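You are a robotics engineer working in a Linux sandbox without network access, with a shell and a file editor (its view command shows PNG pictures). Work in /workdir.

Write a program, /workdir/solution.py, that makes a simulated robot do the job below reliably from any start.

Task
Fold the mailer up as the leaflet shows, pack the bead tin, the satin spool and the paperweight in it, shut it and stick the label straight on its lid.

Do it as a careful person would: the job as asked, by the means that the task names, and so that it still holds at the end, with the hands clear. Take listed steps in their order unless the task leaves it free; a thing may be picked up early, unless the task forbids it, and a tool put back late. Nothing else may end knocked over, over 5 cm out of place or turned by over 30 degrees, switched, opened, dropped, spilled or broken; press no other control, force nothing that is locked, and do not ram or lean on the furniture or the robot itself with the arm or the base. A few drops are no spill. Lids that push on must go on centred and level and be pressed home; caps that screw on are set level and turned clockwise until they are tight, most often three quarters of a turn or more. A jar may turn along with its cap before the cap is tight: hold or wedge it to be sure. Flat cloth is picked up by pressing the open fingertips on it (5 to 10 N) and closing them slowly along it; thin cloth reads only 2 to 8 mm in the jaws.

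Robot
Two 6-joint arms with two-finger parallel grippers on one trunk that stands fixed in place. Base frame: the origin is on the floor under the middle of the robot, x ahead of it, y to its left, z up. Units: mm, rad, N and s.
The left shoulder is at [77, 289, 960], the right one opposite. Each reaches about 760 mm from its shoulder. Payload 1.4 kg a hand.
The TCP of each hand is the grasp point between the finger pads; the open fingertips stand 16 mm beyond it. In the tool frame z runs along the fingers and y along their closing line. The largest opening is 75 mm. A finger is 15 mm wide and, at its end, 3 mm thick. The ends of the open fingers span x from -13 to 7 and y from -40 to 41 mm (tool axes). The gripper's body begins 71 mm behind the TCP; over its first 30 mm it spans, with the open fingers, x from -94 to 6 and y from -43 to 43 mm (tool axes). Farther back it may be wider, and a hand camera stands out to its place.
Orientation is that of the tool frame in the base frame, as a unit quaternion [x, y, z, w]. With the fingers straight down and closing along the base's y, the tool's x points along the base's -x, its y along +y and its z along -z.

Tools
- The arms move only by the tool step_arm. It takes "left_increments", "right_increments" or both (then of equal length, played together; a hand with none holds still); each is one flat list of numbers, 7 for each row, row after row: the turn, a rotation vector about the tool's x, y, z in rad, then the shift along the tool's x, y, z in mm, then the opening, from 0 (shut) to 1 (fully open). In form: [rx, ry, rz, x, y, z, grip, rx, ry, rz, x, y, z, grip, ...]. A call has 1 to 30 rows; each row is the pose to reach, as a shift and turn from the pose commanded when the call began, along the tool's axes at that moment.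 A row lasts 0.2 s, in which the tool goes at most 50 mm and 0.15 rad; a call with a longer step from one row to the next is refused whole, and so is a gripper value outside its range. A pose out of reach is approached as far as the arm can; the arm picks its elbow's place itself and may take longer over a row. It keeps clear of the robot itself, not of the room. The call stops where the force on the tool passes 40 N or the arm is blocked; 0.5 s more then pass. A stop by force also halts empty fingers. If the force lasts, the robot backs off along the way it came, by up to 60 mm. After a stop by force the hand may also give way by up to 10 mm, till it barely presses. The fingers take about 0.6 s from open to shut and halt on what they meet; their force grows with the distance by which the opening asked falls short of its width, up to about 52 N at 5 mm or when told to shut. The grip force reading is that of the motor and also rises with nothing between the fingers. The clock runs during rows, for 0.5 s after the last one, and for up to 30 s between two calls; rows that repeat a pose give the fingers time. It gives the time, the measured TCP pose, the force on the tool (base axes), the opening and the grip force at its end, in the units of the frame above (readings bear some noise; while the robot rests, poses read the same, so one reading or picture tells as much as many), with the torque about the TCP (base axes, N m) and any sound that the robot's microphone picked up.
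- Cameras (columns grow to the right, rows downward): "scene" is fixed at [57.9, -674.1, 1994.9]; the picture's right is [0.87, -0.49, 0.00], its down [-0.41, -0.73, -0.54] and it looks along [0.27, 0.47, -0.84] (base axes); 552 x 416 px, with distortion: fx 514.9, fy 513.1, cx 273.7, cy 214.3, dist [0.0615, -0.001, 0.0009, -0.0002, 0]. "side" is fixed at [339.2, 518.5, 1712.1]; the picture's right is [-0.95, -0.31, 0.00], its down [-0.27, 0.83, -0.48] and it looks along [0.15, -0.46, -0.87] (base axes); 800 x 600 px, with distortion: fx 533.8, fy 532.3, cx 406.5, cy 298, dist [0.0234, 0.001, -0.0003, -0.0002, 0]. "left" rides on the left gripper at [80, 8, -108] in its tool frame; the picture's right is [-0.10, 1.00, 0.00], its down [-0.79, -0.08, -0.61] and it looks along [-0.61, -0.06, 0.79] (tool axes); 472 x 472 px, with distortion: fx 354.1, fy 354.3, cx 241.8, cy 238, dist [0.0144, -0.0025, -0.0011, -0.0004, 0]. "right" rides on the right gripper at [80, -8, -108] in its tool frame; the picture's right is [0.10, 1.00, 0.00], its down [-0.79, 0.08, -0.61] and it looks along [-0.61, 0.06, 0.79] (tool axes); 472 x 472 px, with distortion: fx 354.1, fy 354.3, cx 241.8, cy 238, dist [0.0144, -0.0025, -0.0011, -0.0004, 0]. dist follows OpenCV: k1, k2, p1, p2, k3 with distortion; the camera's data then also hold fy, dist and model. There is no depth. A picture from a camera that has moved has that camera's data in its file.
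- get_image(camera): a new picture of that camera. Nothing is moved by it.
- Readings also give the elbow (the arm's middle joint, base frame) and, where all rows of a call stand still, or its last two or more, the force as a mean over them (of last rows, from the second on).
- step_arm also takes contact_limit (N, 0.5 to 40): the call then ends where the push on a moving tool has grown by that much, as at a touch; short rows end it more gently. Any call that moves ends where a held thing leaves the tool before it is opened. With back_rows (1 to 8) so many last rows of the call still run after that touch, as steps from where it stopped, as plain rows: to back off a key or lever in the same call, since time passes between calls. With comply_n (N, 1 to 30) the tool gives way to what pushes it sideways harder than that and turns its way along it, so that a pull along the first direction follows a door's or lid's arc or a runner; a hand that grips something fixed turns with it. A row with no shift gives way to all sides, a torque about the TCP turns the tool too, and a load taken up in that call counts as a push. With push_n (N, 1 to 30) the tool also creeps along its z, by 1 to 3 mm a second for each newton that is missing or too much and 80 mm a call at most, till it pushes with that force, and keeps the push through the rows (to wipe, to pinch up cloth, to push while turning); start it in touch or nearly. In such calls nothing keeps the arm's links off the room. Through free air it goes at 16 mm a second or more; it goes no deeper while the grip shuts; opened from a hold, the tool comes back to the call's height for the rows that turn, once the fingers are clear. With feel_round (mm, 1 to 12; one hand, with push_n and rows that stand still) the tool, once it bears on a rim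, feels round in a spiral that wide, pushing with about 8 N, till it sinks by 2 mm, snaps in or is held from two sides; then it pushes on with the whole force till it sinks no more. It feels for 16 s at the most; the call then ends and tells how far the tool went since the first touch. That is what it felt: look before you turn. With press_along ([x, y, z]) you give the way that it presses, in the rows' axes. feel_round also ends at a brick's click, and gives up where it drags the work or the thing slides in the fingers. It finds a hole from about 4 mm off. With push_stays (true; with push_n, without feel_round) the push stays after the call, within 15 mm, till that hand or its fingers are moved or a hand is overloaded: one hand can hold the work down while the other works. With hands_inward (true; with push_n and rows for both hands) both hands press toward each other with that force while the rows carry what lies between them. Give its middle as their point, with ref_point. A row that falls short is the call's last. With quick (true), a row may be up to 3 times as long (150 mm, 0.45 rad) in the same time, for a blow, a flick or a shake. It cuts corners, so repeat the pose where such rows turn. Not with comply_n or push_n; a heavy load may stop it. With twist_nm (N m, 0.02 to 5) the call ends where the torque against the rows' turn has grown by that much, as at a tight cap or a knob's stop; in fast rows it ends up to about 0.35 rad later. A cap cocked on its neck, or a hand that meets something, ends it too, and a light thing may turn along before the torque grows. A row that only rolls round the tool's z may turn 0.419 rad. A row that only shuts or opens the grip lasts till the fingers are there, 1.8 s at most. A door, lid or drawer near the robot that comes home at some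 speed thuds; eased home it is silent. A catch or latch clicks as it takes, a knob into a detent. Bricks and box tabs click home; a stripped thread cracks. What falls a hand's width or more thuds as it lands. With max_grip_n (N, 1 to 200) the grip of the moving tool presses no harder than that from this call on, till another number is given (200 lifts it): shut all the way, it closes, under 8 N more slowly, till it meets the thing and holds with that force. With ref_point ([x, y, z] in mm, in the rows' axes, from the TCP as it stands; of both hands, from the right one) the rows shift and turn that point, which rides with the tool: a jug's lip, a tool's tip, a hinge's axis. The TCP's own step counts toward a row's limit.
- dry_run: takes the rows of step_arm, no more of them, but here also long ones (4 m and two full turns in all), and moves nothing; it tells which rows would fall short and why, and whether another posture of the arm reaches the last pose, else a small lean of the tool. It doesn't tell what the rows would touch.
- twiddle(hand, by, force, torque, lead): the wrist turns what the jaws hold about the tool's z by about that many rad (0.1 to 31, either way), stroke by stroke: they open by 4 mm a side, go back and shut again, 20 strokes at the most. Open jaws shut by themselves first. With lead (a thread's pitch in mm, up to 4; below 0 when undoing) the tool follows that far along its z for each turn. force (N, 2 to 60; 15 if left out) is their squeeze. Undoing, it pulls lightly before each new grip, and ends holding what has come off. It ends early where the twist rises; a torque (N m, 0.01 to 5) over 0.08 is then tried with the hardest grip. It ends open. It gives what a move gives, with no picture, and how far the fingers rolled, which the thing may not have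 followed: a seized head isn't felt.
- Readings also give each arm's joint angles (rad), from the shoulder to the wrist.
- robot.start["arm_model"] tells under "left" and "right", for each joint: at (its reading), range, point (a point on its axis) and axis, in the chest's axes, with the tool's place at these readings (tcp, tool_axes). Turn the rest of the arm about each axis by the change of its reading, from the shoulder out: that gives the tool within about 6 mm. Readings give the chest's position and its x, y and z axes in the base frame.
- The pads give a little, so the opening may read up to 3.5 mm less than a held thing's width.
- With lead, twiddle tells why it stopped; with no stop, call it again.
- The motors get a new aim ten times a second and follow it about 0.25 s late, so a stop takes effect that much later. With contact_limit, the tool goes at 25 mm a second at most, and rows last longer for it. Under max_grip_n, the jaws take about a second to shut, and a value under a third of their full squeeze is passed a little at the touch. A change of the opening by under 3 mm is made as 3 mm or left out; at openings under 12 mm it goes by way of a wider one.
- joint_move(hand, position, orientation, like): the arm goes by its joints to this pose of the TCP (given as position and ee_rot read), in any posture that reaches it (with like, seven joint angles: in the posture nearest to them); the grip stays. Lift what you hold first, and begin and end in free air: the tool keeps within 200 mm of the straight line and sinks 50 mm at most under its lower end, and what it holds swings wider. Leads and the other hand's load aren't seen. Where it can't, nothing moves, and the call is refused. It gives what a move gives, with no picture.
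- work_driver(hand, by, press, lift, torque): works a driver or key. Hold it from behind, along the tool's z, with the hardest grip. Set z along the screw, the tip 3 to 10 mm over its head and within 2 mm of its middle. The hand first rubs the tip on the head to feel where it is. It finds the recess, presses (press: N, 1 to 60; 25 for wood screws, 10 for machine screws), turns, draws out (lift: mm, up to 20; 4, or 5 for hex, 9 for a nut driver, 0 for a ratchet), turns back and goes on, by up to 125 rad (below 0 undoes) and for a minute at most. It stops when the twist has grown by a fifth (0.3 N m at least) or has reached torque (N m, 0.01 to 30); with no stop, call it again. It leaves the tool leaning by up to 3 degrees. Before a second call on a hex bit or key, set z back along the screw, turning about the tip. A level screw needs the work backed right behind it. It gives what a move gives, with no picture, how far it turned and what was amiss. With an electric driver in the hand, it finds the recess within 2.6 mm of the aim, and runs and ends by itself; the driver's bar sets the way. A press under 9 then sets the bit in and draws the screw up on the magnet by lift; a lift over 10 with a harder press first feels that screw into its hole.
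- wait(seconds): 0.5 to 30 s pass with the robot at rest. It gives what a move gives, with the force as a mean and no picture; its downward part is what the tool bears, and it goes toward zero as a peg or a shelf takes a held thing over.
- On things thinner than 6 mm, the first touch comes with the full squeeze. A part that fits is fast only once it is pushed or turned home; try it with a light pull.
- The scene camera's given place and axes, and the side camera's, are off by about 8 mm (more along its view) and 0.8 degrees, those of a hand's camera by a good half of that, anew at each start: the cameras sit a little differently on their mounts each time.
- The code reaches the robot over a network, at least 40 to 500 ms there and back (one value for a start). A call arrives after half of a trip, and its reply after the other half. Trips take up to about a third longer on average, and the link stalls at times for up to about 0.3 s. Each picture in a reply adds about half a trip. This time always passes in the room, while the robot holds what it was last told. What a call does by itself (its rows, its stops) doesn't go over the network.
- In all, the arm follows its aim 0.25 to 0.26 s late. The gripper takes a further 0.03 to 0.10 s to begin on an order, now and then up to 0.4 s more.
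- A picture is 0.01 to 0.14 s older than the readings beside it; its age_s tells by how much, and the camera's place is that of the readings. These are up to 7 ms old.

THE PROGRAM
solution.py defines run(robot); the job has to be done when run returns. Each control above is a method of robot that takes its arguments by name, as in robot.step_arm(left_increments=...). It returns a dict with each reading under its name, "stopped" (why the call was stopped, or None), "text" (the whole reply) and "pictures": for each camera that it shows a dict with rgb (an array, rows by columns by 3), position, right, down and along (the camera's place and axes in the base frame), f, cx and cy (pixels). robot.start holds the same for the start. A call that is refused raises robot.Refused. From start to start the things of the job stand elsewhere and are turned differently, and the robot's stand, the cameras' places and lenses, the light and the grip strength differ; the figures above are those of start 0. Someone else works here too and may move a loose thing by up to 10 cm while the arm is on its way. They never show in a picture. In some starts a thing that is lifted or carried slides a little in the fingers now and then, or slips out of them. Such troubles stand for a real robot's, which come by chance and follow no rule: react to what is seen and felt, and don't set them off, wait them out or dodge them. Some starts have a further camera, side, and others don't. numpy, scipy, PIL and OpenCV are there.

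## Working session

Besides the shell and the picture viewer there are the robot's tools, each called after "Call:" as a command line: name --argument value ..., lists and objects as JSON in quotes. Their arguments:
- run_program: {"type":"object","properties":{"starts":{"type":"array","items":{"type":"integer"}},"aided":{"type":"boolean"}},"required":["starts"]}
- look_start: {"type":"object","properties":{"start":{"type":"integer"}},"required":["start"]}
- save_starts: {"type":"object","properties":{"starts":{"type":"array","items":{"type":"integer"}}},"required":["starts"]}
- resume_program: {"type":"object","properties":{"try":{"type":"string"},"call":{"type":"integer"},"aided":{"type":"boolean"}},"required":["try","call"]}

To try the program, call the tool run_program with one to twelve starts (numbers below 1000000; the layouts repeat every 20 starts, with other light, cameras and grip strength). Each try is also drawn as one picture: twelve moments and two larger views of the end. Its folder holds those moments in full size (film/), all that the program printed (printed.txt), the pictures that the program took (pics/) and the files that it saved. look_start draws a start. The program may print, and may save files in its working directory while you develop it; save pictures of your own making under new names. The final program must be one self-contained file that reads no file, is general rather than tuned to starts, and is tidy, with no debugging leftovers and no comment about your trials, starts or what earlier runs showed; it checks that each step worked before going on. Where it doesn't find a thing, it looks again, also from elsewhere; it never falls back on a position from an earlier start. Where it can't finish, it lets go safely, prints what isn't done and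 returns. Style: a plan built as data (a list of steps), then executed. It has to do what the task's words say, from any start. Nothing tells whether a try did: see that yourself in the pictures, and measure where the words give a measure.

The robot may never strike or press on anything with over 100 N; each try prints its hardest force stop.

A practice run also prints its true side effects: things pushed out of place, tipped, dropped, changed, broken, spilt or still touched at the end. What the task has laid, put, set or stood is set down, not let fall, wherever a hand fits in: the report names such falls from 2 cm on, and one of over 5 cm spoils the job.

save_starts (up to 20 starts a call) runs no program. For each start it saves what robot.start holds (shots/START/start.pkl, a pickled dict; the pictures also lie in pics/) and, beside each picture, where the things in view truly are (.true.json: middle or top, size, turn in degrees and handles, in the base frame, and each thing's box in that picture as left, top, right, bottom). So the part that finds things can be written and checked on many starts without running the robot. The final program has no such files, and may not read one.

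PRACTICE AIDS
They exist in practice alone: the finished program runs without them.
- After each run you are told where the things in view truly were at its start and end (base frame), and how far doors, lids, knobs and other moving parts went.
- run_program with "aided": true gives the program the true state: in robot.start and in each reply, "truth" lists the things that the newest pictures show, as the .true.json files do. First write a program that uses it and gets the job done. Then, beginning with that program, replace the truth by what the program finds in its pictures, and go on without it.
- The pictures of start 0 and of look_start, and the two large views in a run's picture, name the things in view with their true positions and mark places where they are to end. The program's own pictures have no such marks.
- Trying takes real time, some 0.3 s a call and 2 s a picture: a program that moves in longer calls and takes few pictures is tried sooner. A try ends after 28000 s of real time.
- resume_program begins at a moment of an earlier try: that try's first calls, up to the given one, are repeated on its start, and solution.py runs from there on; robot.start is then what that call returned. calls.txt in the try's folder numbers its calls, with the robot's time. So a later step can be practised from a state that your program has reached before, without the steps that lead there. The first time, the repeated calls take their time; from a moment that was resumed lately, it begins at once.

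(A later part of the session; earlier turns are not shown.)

```bash
cd /workdir && cat src/10_geom.py src/15_cam.py src/20_arm.py
```

```text
"""Fold the mailer, pack it, shut it and label it.

Units are mm, degrees (for card and hand angles) and rad (for joints). The flat blank serves as the target by which
both arms and all cameras are calibrated; from then on poses are those of the true fingertips.
"""
import copy
import re
from collections import Counter, namedtuple
from functools import partial
from itertools import product

import cv2
import numpy as np
from scipy.ndimage import map_coordinates
from scipy.optimize import least_squares
from scipy.spatial.distance import cdist
from scipy.spatial.transform import Rotation, Slerp

TABLE = 740.0                       # height of the table's top
X, Y, Z = np.eye(3)


class Failed(Exception):
    """A step did not do what it should."""


class Unfinished(Exception):
    """The job cannot be taken further."""


class Slipped(Failed):
    """What the fingers held has left them."""


# ---------------------------------------------------------------- geometry

def vec(*v):
    return np.array(v, float)


def unit(v):
    return v / (np.linalg.norm(v, axis=-1, keepdims=True) + 1e-12)


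def turn(axis, degrees):
    return Rotation.from_rotvec(np.radians(degrees) * unit(np.asarray(axis, float))).as_matrix()


def exp_rot(v):
    return Rotation.from_rotvec(v).as_matrix()


def log_rot(R):
    return Rotation.from_matrix(R).as_rotvec()


def sind(a):
    return np.sin(np.radians(a))


def cosd(a):
    return np.cos(np.radians(a))


def wrap(degrees, period=360.0):
    return (degrees + period / 2) % period - period / 2


class Pose:
    """A rigid placement: pose(points) maps points out of it, a * b chains two."""

    def __init__(self, p=(0, 0, 0), R=np.eye(3)):
        self.p, self.R = np.array(p, float), np.array(R, float)

    def __call__(self, points):
        return np.asarray(points, float) @ self.R.T + self.p

    def __mul__(self, other):
        return Pose(self(other.p), self.R @ other.R)

    def inv(self):
        return Pose(-self.R.T @ self.p, self.R.T)

    def shifted(self, d):
        return Pose(self.p + d, self.R)

    def towards(self, other, t):
        return Pose(self.p + (other.p - self.p) * t, self.R @ exp_rot(log_rot(self.R.T @ other.R) * t))

    @property
    def yaw(self):
        return np.degrees(np.arctan2(self.R[1, 0], self.R[0, 0]))


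def flat(x, y, yaw, z=TABLE):
    return Pose((x, y, z), turn(Z, yaw))


def hinge(point, axis, degrees):
    R = turn(axis, degrees)
    return Pose(point - R @ point, R)


def hand(yaw=0.0, lean=0.0, towards=0.0):
    """Fingers down and turned by yaw (at 0 the camera looks along x), then leant so that they point to a bearing."""
    return turn(turn(Z, towards) @ -Y, lean) @ turn(Z, yaw) @ np.diag([-1.0, 1.0, -1.0])


# ---------------------------------------------------------------- cameras

CELL = 4.0                          # of maps of the table


def level_grid(z):
    return np.stack(np.meshgrid(60 + CELL * np.arange(215), -650 + CELL * np.arange(350), [z], indexing="ij"), -1)[:, :, 0]


class Camera:
    """One picture with its lens and place."""

    def __init__(self, data):
        axes = np.array([data["right"], data["down"], data["along"]], float).T
        self.pose = Pose(data["position"], Rotation.from_matrix(axes).as_matrix())
        self.focal, self.centre = vec(data["f"], data.get("fy", data["f"])), vec(data["cx"], data["cy"])
        self.dist = np.array(data.get("dist", np.zeros(5)), float)
        self.rgb = np.ascontiguousarray(data["rgb"])
        logs = np.log(self.rgb.astype(np.float32) + 4)
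        self.tint = np.dstack([logs[..., 0] - logs[..., 1], logs[..., 2] - logs[..., 1], logs[..., 1]])    # red, blue, light
        self.pink = self.tint[..., 0] + self.tint[..., 1]
        dark = cv2.morphologyEx((self.rgb.max(axis=2) < 70).astype(np.uint8), cv2.MORPH_OPEN, np.ones((5, 5)))
        self.lit = 1 - cv2.dilate(dark, np.ones((5, 5)))
        self.free = self.lit                # where the robot does not stand in the picture, as far as is known

    def at(self, pose):
        other = copy.copy(self)
        other.pose = pose
        return other

    def pixels(self, local):
        """Pixels of points given in the camera's own axes."""
        x, y = (local[..., i] / np.maximum(local[..., 2], 1.0) for i in (0, 1))
        r2 = np.minimum(x * x + y * y, 3.0)
        k1, k2, p1, p2, _ = self.dist
        radial = 1 + k1 * r2 + k2 * r2 * r2
        return np.stack([x * radial + 2 * p1 * x * y + p2 * (r2 + 2 * x * x),
                         y * radial + 2 * p2 * x * y + p1 * (r2 + 2 * y * y)], axis=-1) * self.focal + self.centre

    def project(self, points):
        return self.pixels((np.asarray(points, float) - self.pose.p) @ self.pose.R)

    def on_level(self, pixels, z):
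        """Where the pixels' rays meet a level plane."""
        K = np.array([[self.focal[0], 0, self.centre[0]], [0, self.focal[1], self.centre[1]], [0, 0, 1]])
        xy = cv2.undistortPoints(np.asarray(pixels, float).reshape(-1, 1, 2), K, self.dist).reshape(-1, 2)
        rays = np.c_[xy, np.ones(len(xy))] @ self.pose.R.T
        return self.pose.p + rays * (z - self.pose.p[2]) / rays[:, 2:]

    def sample(self, image, points, outside=0):
        """The image's values at a grid of points in space."""
        uv = self.project(points).astype(np.float32)
        return cv2.remap(image, uv[..., 0], uv[..., 1], cv2.INTER_LINEAR, borderValue=outside)

    def balance(self, wood):
        """Take tints from that of the bare table."""
        self.tint, self.pink = self.tint - wood, self.pink - wood[0] - wood[1]

    def wood(self, y):
        """The tint of the bare table, from what the picture shows of it round a strip along x."""
        grid = level_grid(TABLE)[55:130, max(0, int(y) + 330) // 4:(int(y) + 970) // 4]
        tints = self.sample(self.tint, grid)[self.sample(self.free & self.lit, grid) > 0]
        pink = tints[:, 0] + tints[:, 1]
        return np.median(tints[pink < np.percentile(pink, 15) + 0.2], axis=0) if len(pink) > 100 else None

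    def steps(self, image, points, along, outward, reach):
        """Seek the step down in an image across each projected edge point: (found, pixel, normal)."""
        uv = self.project(points)
        tangent = unit(self.project(points + 0.5 * along) - uv)
        normal = np.c_[-tangent[:, 1], tangent[:, 0]]
        normal *= np.sign(((self.project(points + outward) - uv) * normal).sum(axis=1))[:, None]
        t = np.arange(-reach - 1.5, reach + 1.6, 0.5)
        grid = (uv[:, None] + t[:, None] * normal[:, None])[..., ::-1].transpose(2, 0, 1)
        value, hidden = map_coordinates(image, grid, order=1), map_coordinates(self.free, grid, order=0) == 0
        step, t = np.where(hidden[:, :-6] | hidden[:, 6:], 0, value[:, :-6] - value[:, 6:]), t[3:-3]
        best = np.argmax(step * (1 - 0.3 * np.abs(t) / reach), axis=1)
        peak = step[np.arange(len(best)), best]
        weight = np.clip(step - 0.6 * peak[:, None], 0, None) * (np.abs(t - t[best, None]) < 3)
        offset = (weight * t).sum(axis=1) / (weight.sum(axis=1) + 1e-9)
        return peak > 0.2, uv + offset[:, None] * normal, normal


# ---------------------------------------------------------------- arms

TIP = vec(0, 0, 16)                 # the fingertips, from the TCP
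PAD = vec(0, 0, -11)                # where the pads bear, from the fingertips
OPENING = 75.0
PINS = 60.0, 32.0                   # the openings of a hand that holds the mailer down
STICTION = vec(2, 6, 4, 4, 4, 4) / 1000       # how far each joint stays behind its aim
STIFFNESS = vec(75, 75, 72, 15.5, 11, 10) * 1000    # of the motors, in N mm a rad
FLEX = vec(2, 0.8, 2.2, 5, 9, 10) / 1e6             # of the links, which the readings don't show, in rad a N mm
BACKLASH = vec(2, 1, 0, 0, 0.3, 0.3) / 1000   # how far each link stays behind its motor
# What is calibrated, as (expected value, spread): joint zeros; turn and shift of the camera's mount; turn and shift of
# the arm's foot; give of the joints under the arm's weight.
ARM_PRIOR = np.array([(0, .03)] * 3 + [(0, .07)] * 3 + [(0, .005)] * 3 + [(0, 3.5)] * 3 + [(0, .01), (-.015, .015), (0, .03)]
                     + [(0, 20)] * 3 + [(.006, .005), (.025, .012), (.13, .05), (.22, .08)]).T


class Press:
    """A force that the hand is to exert at a point given from the fingertips, in the hand's axes."""

    def __init__(self, force=(0, 0, 0), at=(0, 0, 0), torque=(0, 0, 0)):
        self.force, self.at, self.torque = np.array([force, at, torque], float)

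    def wrench(self, pose):
        return np.r_[self.force, np.cross(pose.R @ self.at, self.force) + self.torque]


class Key:
    """One moment of a stroke: the fingertips' pose and opening, what they press with, the panels' angles then, and
    by how many degrees the touch is aslant to the way that the panel goes."""

    def __init__(self, pose, opening, press=Press(), angles=None, slant=0.0):
        self.pose, self.opening, self.press, self.angles, self.slant = pose, opening, press, angles, slant
        self.holds = False          # whether the fingertip must be found to hold an edge here
        self.pinch = False          # whether the fingers are to shut here
        self.firm = False           # whether the fingertips must have got here before they go on
        self.peak = False           # whether the stroke has done its work here

    def shifted(self, d):
        return Key(self.pose.shifted(d), self.opening, angles=self.angles)

    def aimed(self, off):
        return Key(self.pose.shifted(off), self.opening, self.press, self.angles)

    def backed(self, distance):
        return self.shifted(-distance * self.pose.R[:, 2])


class Arm:
    """Kinematics of one arm, as its motors read them and as they truly are."""

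    def __init__(self, start, name):
        model = start["arm_model"][name]
        chest = Pose(start["chest position"], np.array(start["chest axes"]).T)
        self.name, self.side = name, 1 if name == "left" else -1
        self.joints = [i for i, a in enumerate(model["axis"]) if np.any(a)]
        self.zero, self.limits = np.array(model["at"])[self.joints], np.array(model["range"])[self.joints]
        self.points = chest(model["point"])[self.joints]
        self.axes = unit(np.array(model["axis"])[self.joints] @ chest.R.T)
        self.cross = np.array([np.cross(np.eye(3), a) for a in self.axes])
        self.tool = chest * Pose(model["tcp"], Rotation.from_matrix(np.array(model["tool_axes"]).T).as_matrix())
        self.mount = self.tool.inv() * Camera(start["pictures"][name]).pose
        self.errors = ARM_PRIOR[0].copy()
        self.q = self.zero.copy()           # as last read
        self.aim = self.zero.copy()         # where the joints should be
        self.sent = self.tool               # the pose last commanded
        self.drift = np.zeros(6)            # which way each joint last went, -1 to 1
        self.grip = 1.0
        self.astray = False                 # whether a stop has left the commanded pose in doubt
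        self.load = 0.0                     # the radius of what the fingers carry
        self.wrench = np.zeros(6)           # the force and torque that the hand is told to exert

    def chain(self, q):
        """TCP place and axes, joint places and joint axes, for any array of joint readings."""
        R, t = np.eye(3), np.zeros(3)
        points, axes = np.empty(q.shape + (3,)), np.empty(q.shape + (3,))
        d = (q - self.zero)[..., None, None]
        turns = np.eye(3) + np.sin(d) * self.cross + (1 - np.cos(d)) * (self.cross @ self.cross)
        for j in range(6):
            points[..., j, :], axes[..., j, :] = R @ self.points[j] + t, R @ self.axes[j]
            R = R @ turns[..., j, :, :]
            t = points[..., j, :] - R @ self.points[j]
        return R @ self.tool.p + t, R @ self.tool.R, points, axes

    def true_chain(self, q, drift=0.0, errors=None):
        """The same for the true arm, with the fingertips' place for the TCP's."""
        e = self.errors if errors is None else errors
        p, R, points, axes = self.chain(q)
        load = np.zeros(q.shape)
        for centre, last, mass in ((points[..., 2, :], 2, 1.5), (points[..., 3, :], 3, 1.2), (p - R @ vec(44, 0, 110), 5, 1)):
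            arm = centre[..., None, :] - points[..., :last, :]
            load[..., :last] += mass * (arm[..., 0] * axes[..., :last, 1] - arm[..., 1] * axes[..., :last, 0]) / 1000
        p, R, points, axes = self.chain(q + e[:6] + load * np.r_[0, e[18:22], 0] - drift * BACKLASH)
        foot, about = exp_rot(e[12:15]), vec(380, 100, TABLE)
        shift = about - foot @ about + e[15:18]
        return (p + R @ TIP) @ foot.T + shift, foot @ R, points @ foot.T + shift, axes @ foot.T

    def true_mount(self, errors=None):
        """The camera, from the fingertips."""
        e = self.errors if errors is None else errors
        return Pose(self.mount.p + e[9:12] - TIP, exp_rot(e[6:9]) @ self.mount.R)

    def torques(self, q, wrench):
        tip, _, points, axes = self.true_chain(q)
        return (np.cross(axes, tip[..., None, :] - points) * wrench[..., None, :3] + axes * wrench[..., None, 3:]).sum(axis=-1)

    def give(self, q, wrench):
        """How far the joints' aims must lead for the hand to exert this."""
        return self.torques(q, wrench) * (1 / STIFFNESS + FLEX)

    @property
    def pose(self):
        return Pose(*self.true_chain(self.q - FLEX * self.torques(self.q, self.wrench), self.drift)[:2])

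    @property
    def felt(self):
        """The force that the fingertips exert, from how far the joints are behind their aims."""
        torques = (self.aim + self.give(self.aim, self.wrench) - self.q) * STIFFNESS
        levers = self.torques(self.q, np.eye(6)[:3]).T
        weights = 1 / (STICTION * STIFFNESS + 0.1 * np.abs(torques))
        return np.linalg.lstsq(levers * weights[:, None], torques * weights, rcond=None)[0]

    @property
    def goal(self):
        return Pose(*self.true_chain(self.aim)[:2])

    def solve(self, poses, q=None):
        """Joint readings that bring the fingertips to these poses, and how far each is from the joints' ends."""
        p, R = np.array([a.p for a in poses]), np.array([a.R for a in poses])
        q = np.broadcast_to(self.aim if q is None else q, (len(poses), 6)).copy()
        size, busy = np.full(len(q), np.inf), np.arange(len(q))
        for _ in range(40):
            at, axes_at, points, axes = self.true_chain(q[busy])
            miss = np.c_[(p[busy] - at) / 200, log_rot(R[busy] @ axes_at.swapaxes(1, 2))]
            before, size[busy] = size[busy], np.linalg.norm(miss, axis=1)
            J = np.concatenate([np.cross(axes, at[:, None] - points) / 200, axes], axis=2)
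            damping = (1e-4 + 0.05 * size[busy])[:, None, None] * np.eye(6)
            step = np.linalg.solve(J @ J.swapaxes(1, 2) + damping, J @ miss[..., None])[..., 0]
            q[busy] += step / np.maximum(1, np.abs(step).max(axis=1, keepdims=True) / 0.4)
            busy = busy[(size[busy] > 2e-4) & (size[busy] < 0.97 * before)]
            if not len(busy):
                break
        room = np.minimum(q - self.limits[:, 0], self.limits[:, 1] - q)
        room[:, 2] = np.minimum(room[:, 2], q[:, 2] - 0.3)
        return q, np.where(size < 2e-3, room.min(axis=1), -1.0)

    def posture(self, poses):
        """Solve from the arm's usual posture, turned towards each pose."""
        d = np.array([a.p for a in poses]) - self.points[0]
        q = np.tile(vec(0, 0.7, 1.4, 0.9, 1.57, 0), (len(poses), 1))
        q[:, 0] = np.arctan2(d[:, 1], d[:, 0]) * self.axes[0, 2]
        return self.solve(poses, q)

    def line(self, *stops, step=30.0, swing=7.0):
        """Rows along straight lines. A stop is a pose, or else an opening in mm or a Press for the poses after it."""
        poses, grips, wrenches, last, grip, wrench, press = [], [], [], self.goal, self.grip, self.wrench, None
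        for stop in stops:
            if isinstance(stop, Press):
                press = stop
            elif not isinstance(stop, Pose):
                grip = min(1.0, stop / OPENING)
            else:
                after = wrench if press is None else press.wrench(stop)
                angle = np.degrees(np.linalg.norm(log_rot(last.R.T @ stop.R)))
                n = int(np.ceil(max(np.linalg.norm(stop.p - last.p) / step, angle / swing, np.abs(after - wrench)[:3].max() / 4, 1e-3)))
                poses += [last.towards(stop, (i + 1) / n) for i in range(n)]
                grips += [grip] * n
                wrenches += list(np.linspace(wrench, after, n + 1)[1:])
                last, wrench = stop, after
        q, room = self.posture(poses)
        if room.min() < 0.03:
            raise Failed(f"the {self.name} hand cannot reach {poses[room.argmin()].p.round()}")
        return list(zip(q, grips, wrenches))

    def sweep(self, pose, opening=None):
        """Rows that turn the joints evenly to a pose."""
        (q,), (room,) = self.posture([pose])
        if room < 0.03:
            raise Failed(f"the {self.name} hand cannot reach {pose.p.round()}")
        return self.sweep_joints(q, opening=opening)

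    def sweep_joints(self, *stops, opening=None, pace=0.075):
        """Rows that turn the joints evenly through these readings, easing off and in. The opening changes on the way."""
        grip, path = self.grip if opening is None else min(1.0, opening / OPENING), np.array([self.aim, *stops])
        gone = np.r_[0, np.cumsum((np.abs(np.diff(path, axis=0)) * vec(1, 1, 1, 0.8, 0.8, 0.7)).max(axis=1) + 1e-6)]
        t = np.linspace(0, 1, 4 + int(gone[-1] / pace))[1:]
        way = np.transpose([np.interp(t * t * (3 - 2 * t) * gone[-1], gone, j) for j in path.T])
        return [(q, grip if share > 0.45 else self.grip, np.zeros(6)) for q, share in zip(way, t)]

    def commands(self, rows):
        """The TCP poses to send for these rows: ahead of their aims by what the joints stick and give."""
        out, aim, drift, last = [], self.aim, self.drift, self.sent
        for q, grip, wrench in rows:
            drift = np.clip(drift + (q - aim) / 0.002, -1, 1)
            pose = Pose(*self.chain(q + drift * STICTION + self.give(q, wrench))[:2])
            n = int(max(np.linalg.norm(pose.p - last.p) / 48, np.linalg.norm(log_rot(last.R.T @ pose.R)) / 0.145)) + 1
            out += [(last.towards(pose, (i + 1) / n), grip, q, drift, wrench) for i in range(n)]
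            aim, last = q, pose
        return out


class Machine:
    """The robot: plays rows on both arms and keeps their state."""

    def __init__(self, robot):
        self.robot, self.reply = robot, robot.start
        self.left, self.right = self.arms = [Arm(robot.start, name) for name in ("left", "right")]
        self.read(robot.start)

    def read(self, reply):
        self.reply = reply
        for arm in self.arms:
            tcp = Pose(reply[arm.name + "_position"], Rotation.from_quat(reply[arm.name + "_ee_rot"]).as_matrix())
            arm.q = np.array(reply[arm.name + "_joint angles"])[arm.joints]
            p, R, points, axes = arm.chain(arm.q)
            J = np.c_[np.cross(axes, p - points) / 0.1, axes / 0.001].T
            miss = np.r_[(tcp.p - p) / 0.1, log_rot(tcp.R @ R.T) / 0.001]
            arm.q += np.linalg.solve(J.T @ J + np.eye(6) / 0.001 ** 2, J.T @ miss)
            arm.tcp, arm.opening = tcp, reply[arm.name + "_opening"]
            arm.force = np.array(reply[arm.name + "_contact_force"])

    def play(self, rows, **options):
        """Play {arm: rows} together; the shorter list waits at its end. Tells what was heard."""
        plans = {arm: arm.commands(r) for arm, r in rows.items()}
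        count, heard = max(map(len, plans.values())), ""
        for first in range(0, count, 30):
            args = {}
            for arm, plan in plans.items():
                part = (plan + plan[-1:] * count)[first:min(count, first + 30)]
                steps = [(arm.sent.inv() * pose, grip) for pose, grip, *_ in part]
                args[arm.name + "_increments"] = [float(v) for s, grip in steps for v in (*log_rot(s.R), *s.p, grip)]
                arm.sent, arm.grip, arm.aim, arm.drift, arm.wrench = part[-1]
            self.read(self.robot.step_arm(**args, **options))
            short = re.search(r"out of reach.*?row (\d+)", self.reply["text"])
            heard += str(self.reply["text"].partition("heard:")[2].split("\n")[0])
            if self.reply["stopped"] or short:
                for arm, plan in plans.items():
                    arm.sent, arm.aim, arm.wrench, arm.astray = arm.tcp, arm.q.copy(), np.zeros(6), True
                    if not self.reply["stopped"]:
                        arm.sent, arm.grip, arm.aim, arm.drift, arm.wrench = plan[min(len(plan) - 1, max(0, first + int(short[1]) - 2))]
                if "held thing left" in str(self.reply["stopped"]):
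                    raise Slipped(self.reply["stopped"])
                raise Failed(f"the arm stopped short: {self.reply['stopped'] or 'out of reach'}")
        return heard

    def move(self, arm, *stops, step=30.0, swing=7.0, **options):
        return self.play({arm: arm.line(*stops, step=step, swing=swing)}, **options)

    def settle(self):
        """Wait till the arms, in free air, have stopped swinging."""
        for arm in self.arms:
            if arm.astray:
                self.read(self.robot.joint_move(hand=arm.name, position=arm.sent.p.tolist(), like=list(self.reply[arm.name + "_joint angles"]),
                                                orientation=Rotation.from_matrix(arm.sent.R).as_quat().tolist()))
                arm.astray = False; LOG('  resync', arm.tcp.p - arm.sent.p, arm.pose.p - arm.goal.p)
        for _ in range(5):
            before = np.array([arm.q for arm in self.arms])
            self.read(self.robot.wait(seconds=0.6))
            if np.abs(before - [arm.q for arm in self.arms]).max() < 0.0015:
                break

    def picture(self, name):
        return Camera(self.robot.get_image(camera=name)["pictures"][name])
```

```bash
cd /workdir && cat src/30_blank.py src/32_model.py src/34_find.py src/40_job.py
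```

```text
# ---------------------------------------------------------------- the mailer
# Its frame: the origin is under the middle of the floor, x points to the lid, y to the left.

CARD = 2.2
HALF_X, HALF_Y, WALL, LID = 54.0, 88.3, 63.0, 104.5
EAR_Y, WING_Y, ROLL = 84.7, 76.5, 6.7
# Cut edges of the left half of the flat blank, with the card on their right.
CUTS = [[(-106.6, 0), (-108, 5.4), (-112, 9.4), (-117.4, 10.8), (-117.4, 86)],
        [(-115, 89), (-114, 108.6), (-99.1, 135.1), (-61, 135.1)], [(-55.8, 137), (-55.8, 151)],
        [(-51.6, 160), (-48.6, 219.4), (-41, 219.4)], [(-15, 219.4), (15, 219.4)], [(41, 219.4), (48.6, 219.4), (51.6, 160)],
        [(55.8, 151), (55.8, 137)], [(61, 135.1), (99.1, 135.1), (114, 108.6), (115, 92)],
        [(122.2, 92), (129.4, 103), (138.7, 113), (162.8, 131), (196.1, 131), (214.9, 78.2)],
        [(226, 72.8), (265, 72.5), (278.5, 58), (278.5, 0)]]
SLOTS = [[(x, 79.9), (x + 21.1, 79.9), (x + 21.1, 83.5), (x, 83.5), (x, 79.9)] for x in (17.7, -38.8)]


def edge_points(lines, spacing=3.0):
    """Points on the top face along these cuts and their mirror images, with the cuts' directions and outward normals."""
    points, along = [], []
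    for line in lines:
        for a, b in zip(np.array(line), np.array(line)[1:]):
            n = max(1, int(np.linalg.norm(b - a) / spacing))
            points += [(*(a + (b - a) * (i + 1) / (n + 1)), CARD) for i in range(n)]
            along += [(*unit(b - a), 0)] * n
    return [np.vstack([v, v * vec(1, -1, 1)]) for v in (np.array(points), np.array(along), np.cross(Z, along))]


FLAT_EDGES = edge_points(CUTS + SLOTS)


def flat_edges(camera, blank, reach):
    """The flat blank's edges that a picture shows: points in the blank's frame, pixels and normals."""
    points, along, outward = FLAT_EDGES
    found, pixels, normals = camera.steps(camera.pink, blank(points), along @ blank.R.T, outward @ blank.R.T, reach)
    return points[found], pixels[found], normals[found]


def place_camera(camera, blank, seeds, reaches, spread=(0.04, 8.0)):
    """Move a camera till the flat blank's outline fits its picture: (share of the edges that fit, camera, edges)."""
    def moved(v):
        return camera.at(camera.pose * Pose(v[3:] * spread[1], exp_rot(v[:3] * spread[0])))

    fits = []
    for v in seeds:
        for reach in reaches:
            points, pixels, normals = flat_edges(moved(v), blank, reach)
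            fit = least_squares(lambda v: np.r_[((moved(v).project(blank(points)) - pixels) * normals).sum(axis=1),
                                                v * min(1, reach / 12)], v, loss="cauchy", f_scale=reach / 5, max_nfev=6)
            v = fit.x
        good = np.abs(fit.fun[:-6]) < 1.2
        in_view = np.sum(moved(v).sample(camera.free, blank(FLAT_EDGES[0])[None]) > 0)
        fits.append((good.sum() / max(in_view, 120), moved(v), (points[good], pixels[good], normals[good])))
        if fits[-1][0] > 0.85:
            break
    return max(fits, key=lambda fit: fit[0])


# ---------------------------------------------------------------- calibration

FINGER_ENDS = np.array([(6, -39, -1.0), (6, 39, -1.0)])      # the open fingers' corners that a hand's camera sees


def finger_ends(cameras, mount):
    """The pixels of the open fingers' ends, from what stays dark in all of a hand's pictures."""
    grey = np.percentile([c.rgb.max(axis=2) / np.median(c.rgb[:150].max(axis=2)) for c in cameras], 65, axis=0)
    ends = []
    for u0, v0 in cameras[0].at(mount).project(FINGER_ENDS).round().astype(int):
        window = grey[v0 - 45:v0 + 50, u0 - 40:u0 + 40]
        dark, light = np.percentile(window, 4), np.median(window[:6])
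        _, labels, stats, _ = cv2.connectedComponentsWithStats((window < (dark + light) / 2).astype(np.uint8))
        finger = max(set(labels[-1]) - {0}, key=lambda i: stats[i, 4])
        top = stats[finger, 1]
        u = int(round(np.nonzero(labels[top:top + 4] == finger)[1].mean()))
        end = window[top - 4:top + 5, u - 8:u + 9]
        cover = np.clip((np.median(end[:2]) - end) / (np.median(end[:2]) - end[-1].min()), 0, 1)
        cover[cover < 0.15] = 0
        ends.append((u0 - 40 + u + (cover[:8] * np.arange(-8, 9)).sum() / cover[:8].sum(),
                     v0 - 45 + top + 4.5 - cover[:, 7:10].mean(axis=1).sum()))
    return np.array(ends)


def fit_arm(arm, views, blank, ends=None):
    """Set the arm's errors so that its views of the blank, and of its own fingers, fit. Gives the misfit in pixels."""
    q, drift = np.array([v[0] for v in views]), np.array([v[1] for v in views])

    def misfit(u):
        errors = ARM_PRIOR[0] + u * ARM_PRIOR[1]
        mount, out = arm.true_mount(errors), [u]
        for p, R, (_, _, camera, (points, pixels, normals)) in zip(*arm.true_chain(q, drift, errors)[:2], views):
            out.append(((camera.at(Pose(p, R) * mount).project(blank(points[::3])) - pixels[::3]) * normals[::3]).sum(axis=1) / 3)
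        if ends is not None:
            out.append((views[0][2].at(mount).project(FINGER_ENDS) - ends).ravel() / 0.15)
        return np.concatenate(out)

    fit = least_squares(misfit, (arm.errors - ARM_PRIOR[0]) / ARM_PRIOR[1], max_nfev=10)
    arm.errors = ARM_PRIOR[0] + fit.x * ARM_PRIOR[1]
    return 3 * np.sqrt(np.mean(fit.fun[len(arm.errors):] ** 2))


def panel_table():
    """Each panel, parents first: (parent, the middle of its crease, the bearing it lies out along, its outline)."""
    def both(*half):
        return [*half, *[(x, -y) for x, y in half[::-1]]]

    panels = {"floor": (None, (0, 0), 0, both((-HALF_X, HALF_Y), (HALF_X, HALF_Y))),
              "front wall": ("floor", (-HALF_X, 0), 180, both((-117.4, 86), (-HALF_X, 86))),
              "back wall": ("floor", (HALF_X, 0), 0, both((HALF_X, 86), (117, 86))),
              "lid": ("back wall", (117, 0), 0, both((117, 77.5), (221.5, 77.5))),
              "tuck": ("lid", (221.5, 0), 0, both((221.5, 72.7), (265, 72.5), (278.5, 58)))}
    ear = [(56.5, EAR_Y), (115, EAR_Y), (114, 108.6), (99.1, 135.1), (57, 135.1)]
    wing = [(118, WING_Y), (122.2, 92), (129.4, 103), (138.7, 113), (162.8, 131), (196.1, 131), (215.5, WING_Y)]
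    for side, s in (("left", 1), ("right", -1)):
        for name, parent, (x, y), outline in (
                ("front ear", "front wall", (-85.5, EAR_Y), [(-x, y) for x, y in ear]),
                ("back ear", "back wall", (85.5, EAR_Y), ear),
                ("outer wall", "floor", (0, HALF_Y), [(-55.8, HALF_Y), (-55.8, 151.3), (55.8, 151.3), (55.8, HALF_Y)]),
                ("wall top", side + " outer wall", (0, 151.3), [(-53, 151.3), (-52, 158), (52, 158), (53, 151.3)]),
                ("inner wall", side + " wall top", (0, 158), [(-51.6, 158), (-48.6, 219.4), (48.6, 219.4), (51.6, 158)]),
                ("lid wing", "lid", (170, WING_Y), wing)):
            panels[f"{side} {name}"] = (parent, (x, s * y), s * 90, [(x, s * y) for x, y in outline])
    return panels


PANELS = panel_table()
SIDES = {"left": 1, "right": -1}
LID_PANELS = ["lid", "tuck", "front wall", "left lid wing", "right lid wing"]
COVER = [(117, 76), (265, 73), (278.5, 58), (278.5, -58), (265, -73), (117, -76)]     # the lid with its flap unfolded


def crease_frame(name):
    """A crease's frame in the flat blank: x runs out along the panel, y along the crease."""
    _, (x, y), bearing, _ = PANELS[name]
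    return flat(x, y, bearing, CARD / 2)


def strength(name):
    """The moment at which a crease yields, in N mm."""
    outline = crease_frame(name).inv()(np.c_[PANELS[name][3], np.zeros(len(PANELS[name][3]))])
    return 1.3 * np.ptp(outline[outline[:, 0] < 3, 1])


def rest_after(peak):
    """Card springs back: where a crease rests after it has been folded this far."""
    return 0.575 * (peak - 10)


def peak_for(rest):
    return 10 + rest / 0.575


def panel_poses(box, angles):
    """For each panel, the pose that takes the flat blank's points to where that panel has them."""
    poses = {"floor": box}
    for name, (parent, *_) in list(PANELS.items())[1:]:
        crease = crease_frame(name)
        poses[name] = poses[parent] * hinge(crease.p, -crease.R[:, 1], angles[name])
    return poses


# ---------------------------------------------------------------- keeping clear

class Slab:
    """A convex outline with a thickness, as something to keep clear of."""

    def __init__(self, pose, outline, low, high):
        corners = np.array(outline, float)
        normals = unit((np.roll(corners, -1, axis=0) - corners) @ np.array([[0, -1.0], [1, 0]]))
        self.normals = normals * np.sign(((corners - corners.mean(axis=0)) * normals).sum(axis=1))[:, None]
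        self.pose, self.offsets, self.low, self.high = pose, (corners * self.normals).sum(axis=1), low, high

    def distance(self, points):
        p = self.pose.R.T @ points.reshape(-1, 3).T - (self.pose.p @ self.pose.R)[:, None]
        across, up = (self.normals @ p[:2] - self.offsets[:, None]).max(axis=0), np.maximum(self.low - p[2], p[2] - self.high)
        return (np.sqrt(np.maximum(across, 0) ** 2 + np.maximum(up, 0) ** 2) + np.minimum(np.maximum(across, up), 0)).reshape(points.shape[:-1])


def block(pose, half_x, half_y, height):
    return Slab(pose, [(half_x, half_y), (half_x, -half_y), (-half_x, -half_y), (-half_x, half_y)], -50, height)


PLINTH = block(flat(-22, 0, 0), 200, 430, 128)      # the robot's own stand
TRUNK = block(flat(-60, 0, 0), 200, 400, 330)


HANDS = np.array([hand(yaw, lean, towards * 360 / count) for yaw in np.arange(-135, 136, 22.5)
                  for lean, count in ((0, 1), (17, 8), (34, 12), (50, 16), (66, 16)) for towards in range(count)])


STOOP = turn(Y, -18)                # leans a hand so that its body is over its fingertips


def hand_balls(side):
    """Balls that fill a shut hand, from its fingertips: x, y, z, radius, and the share of the opening they move by."""
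    balls = [(x, s * r, z, r, s / 2) for z, r, n in ((-13, 3.3, 3), (-23, 4.7, 3), (-35, 6.5, 3), (-49, 9, 3), (-63, 12, 3))
             for x in np.linspace(0.75 * z - 6 + r, 6 - r, n) for s in (-1, 1)]
    balls += [(x, s * 32, -85, 11, s / 8) for x in (-83, -55, -28, -1) for s in (-1, 0, 1)]
    balls += [(-44, 0, z, 30, 0) for z in (-120, -150)] + [(88, side * 8, -131, 21, 0), (55, side * 5, -118, 14, 0), (20, 0, -110, 16, 0)]
    return np.array(balls)


FINGER_BALLS = 30                                   # how many of them belong to the fingers
COARSE = np.r_[0, 1, 4, 5, 12, 13, 16, 17, 24:62]   # those that matter to the other arm


def arm_balls(arm, rows, sent=False):
    """Centres (row, ball, 3) and radii of the balls that fill a hand and its arm: as they are, or as commanded."""
    q = np.array([row[0] for row in rows])
    tip, R, joints, axes = arm.true_chain(q)
    if sent:
        tip, R, joints, axes = arm.chain(q + arm.give(q, np.array([row[2] for row in rows])))
        tip = tip + R @ TIP
    balls, openings = hand_balls(arm.side), OPENING * np.array([row[1] for row in rows])
    local = balls[:, :3] + openings[:, None, None] * balls[:, 4:] * Y
    wrist = tip - R @ vec(44, 0, 182)
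    links = [tip - R @ vec(0, 0, 5 if arm.load else 100), wrist, joints[:, 4], joints[:, 4] + 0.8 * (joints[:, 4] - wrist), (wrist + joints[:, 3]) / 2]
    links += [joints[:, a] + t * (joints[:, a - 1] - joints[:, a]) for a in (3, 2) for t in (0, 0.2, 0.4, 0.6, 0.8)]
    centres = np.concatenate([tip[:, None] + local @ R.swapaxes(1, 2), np.stack(links, axis=1)], axis=1)
    return centres, np.r_[balls[:, 3], arm.load, 32, 32, 42, 34, np.full(10, 40.0)]


def gap(mine, theirs):
    """For each row of one set of balls, the least gap to any row of another. Balls that add nothing are left out."""
    (centres, radii), (others, sizes) = [(c[:, COARSE], r[COARSE]) for c, r in (mine, theirs)]
    others = np.c_[others.reshape(-1, 3), np.tile(sizes, len(others))]
    others = others[np.unique((others / 9).round(), axis=0, return_index=True)[1]]
    gaps = (cdist(centres.reshape(-1, 3), others[:, :3]) - others[:, 3]).min(axis=1)
    return (gaps.reshape(centres.shape[:2]) - radii).min(axis=1)


def finger_edges(opening, side):
    """Points along the edges of one finger, from the middle between the fingertips, and the edges' directions."""
    s = np.r_[np.arange(0, 30, 0.75), np.arange(30, 68, 2)]
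    edges = np.array([np.c_[x, side * (opening / 2 + y), -s] for x in (6 + 0 * s, -6 - 0.75 * s) for y in (0 * s, 2.7 + 0.28 * s)])
    return np.stack([edges, unit(np.gradient(edges, axis=1))]).reshape(2, -1, 3)


# ---------------------------------------------------------------- finding things

BOARD, ITEM, FEEDER = 9.0, 18.0, 75.0       # heights
ROUND = [(cosd(a), sind(a)) for a in range(0, 360, 15)]
ITEMS = {"paperweight": 24 * np.array([(1, 1), (1, -1), (-1, -1), (-1, 1)]), "satin spool": 25 * np.array(ROUND), "bead tin": 24 * np.array(ROUND)}
LABEL = np.array([(45, 30), (45, -30), (-45, -30), (-45, 30)])
# How like each thing a pixel is, from -1 to 1 once clipped, by how much redder, bluer and lighter it is than the table.
LOOKS = {"mailer": lambda red, blue, light: (red + blue - 0.26) / 0.12,
         "table": lambda red, blue, light: (light + 0.5) / 0.2,
         "leaflet": lambda red, blue, light: np.minimum(blue - 0.1, 0.1 - red) / 0.06,
         "feeder": lambda red, blue, light: np.minimum(-light - 0.7, blue) / 0.2,
         "label": lambda red, blue, light: np.minimum((light + 0.45) / 0.2, (blue - 0.1) / 0.05),
         "bead tin": lambda red, blue, light: (-red - 0.42) / 0.2,
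         "satin spool": lambda red, blue, light: (-blue - 0.36) / 0.2,
         "paperweight": lambda red, blue, light: (blue - 0.54) / 0.15}


def likeness(camera, name):
    return np.clip(LOOKS[name](*camera.tint.transpose(2, 0, 1)), -1, 1)


def hide_robot(camera, arms):
    """Mark where the arms stand in a picture."""
    camera.free = np.ones_like(camera.lit)
    for arm in arms:
        pose = arm.pose
        body = [(x, y, z) for x in (-94, 8) for y in (-62, 62) for z in (-84, -100)]
        own = np.linalg.norm((pose * arm.true_mount()).p - camera.pose.p) < 30
        for part in [finger_edges(arm.opening, side)[0] for side in (-1, 1)] + [body] if own else []:
            hull = cv2.convexHull(np.int32(camera.project(pose(part))))
            cv2.fillPoly(camera.free, [hull], 0)
            cv2.polylines(camera.free, [hull], True, 0, 14)
        centres, radii = arm_balls(arm, [(arm.q, arm.grip)])
        for centre, radius in zip(camera.pose.inv()(centres[0]), radii + 14) if not own else []:
            if centre[2] > 100:
                cv2.circle(camera.free, camera.pixels(centre).astype(int).tolist(), int(camera.focal[0] * radius / centre[2]), 0, -1)
    camera.free[[0, -1]] = camera.free[:, [0, -1]] = 0


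def spot(cameras, name, z, outline, yaws, rim, allowed):
    """Slide an outline over a map of what the pictures show at a height: (how well it fits at best, its pose there)."""
    grid = level_grid(z)
    seen = np.array([camera.sample(camera.free, grid) for camera in cameras], np.float32)
    evidence = (seen * [camera.sample(likeness(camera, name), grid) for camera in cameras]).sum(axis=0) / (seen.sum(axis=0) + 0.3)
    half, best = int((np.linalg.norm(outline, axis=1).max() + rim) / CELL), (-np.inf,)
    for yaw in yaws:
        shape, corners = np.zeros((2 * half + 1,) * 2, np.float32), np.int32((outline @ turn(Z, yaw)[:2, :2].T / CELL + half)[:, ::-1].round())
        cv2.polylines(shape, [corners], False, -1, int(2 * rim / CELL))
        cv2.fillPoly(shape, [corners], 1)
        shape = np.where(shape > 0, 1 / np.sum(shape > 0), shape / np.sum(shape < 0)).astype(np.float32)
        score = cv2.filter2D(evidence, -1, shape, borderType=cv2.BORDER_CONSTANT) / 2
        score[~allowed(grid)] = -1
        i, j = np.unravel_index(score.argmax(), score.shape)
        best = max(best, (score[i, j], *grid[i, j, :2], yaw))
    return best[0], flat(*best[1:], z)


def closed(outline):
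    return np.vstack([outline, outline[:1]])


def fit_solid(camera, name, outline, height, pose):
    """Move an upright prism, given by its top, till its rim fits a picture: (the share of the rim that fits, its pose)."""
    image, corners = likeness(camera, name), np.array([(x, y, z) for z in (0, -height) for x, y in outline])
    for reach in (16, 10, 6, 4):
        hull = corners[cv2.convexHull(np.float32(camera.project(pose(corners))), returnPoints=False)[:, 0]]
        sides = [(a, b) for a, b in zip(hull, np.roll(hull, -1, axis=0)) if np.linalg.norm(b - a) > 1]
        points, along = np.swapaxes([(a + (b - a) * t, unit(b - a)) for a, b in sides
                                     for t in np.linspace(0, 1, 3 + int(np.linalg.norm(b - a) / 4))[1:-1]], 0, 1)
        found, pixels, normals = camera.steps(image, pose(points), along @ pose.R.T, (points + Z * height / 2) @ pose.R.T, reach)
        fit = least_squares(lambda v: np.r_[((camera.project((pose * flat(*v, 0))(points)) - pixels) * normals).sum(axis=1)[found], v / 10],
                            np.zeros(3), loss="cauchy", f_scale=reach / 5)
        pose = pose * flat(*fit.x, 0)
    return np.sum(np.abs(fit.fun[:-3]) < 2.5) / len(points), pose


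def find_solid(camera, name, outline, height, near, yaws):
    """Where a picture shows a thing, within a hand's width of where it is thought to be."""
    rough = spot([camera], name, near.p[2], closed(outline), yaws, 12, lambda grid: np.linalg.norm(grid - near.p, axis=2) < 130)[1]
    share, pose = fit_solid(camera, name, outline, height, rough)
    LOG('  solid', name, round(share, 2), pose.p, round(pose.yaw, 1), solid_error(name, pose))
    if share < 0.5:
        raise Failed(f"the {name} is not to be seen where it should be")
    return pose


# ---------------------------------------------------------------- the job

class Job(Machine):
    """What is known of the things, and the steps that are done to them."""

    def __init__(self, robot):
        super().__init__(robot)
        self.box = None             # the mailer's pose
        self.angles = dict.fromkeys(PANELS, 0.0)
        self.stirred = set()        # the panels that have been worked on since the last look
        self.edge = None            # the table's near edge
        self.things = {}            # what else stands on the table, as something to keep clear of
        self.items = {}             # the poses of the tops of the things to pack, and of the label
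        self.fixed = {}             # the fixed cameras' true places
        self.woods = {}             # how each camera shows the bare table
        self.rests = {}
        self.holder, self.down = None, 0    # the hand that pins the mailer, and how hard
        self.done = set()           # what has been done that no look can tell
        self.tries = Counter()
```

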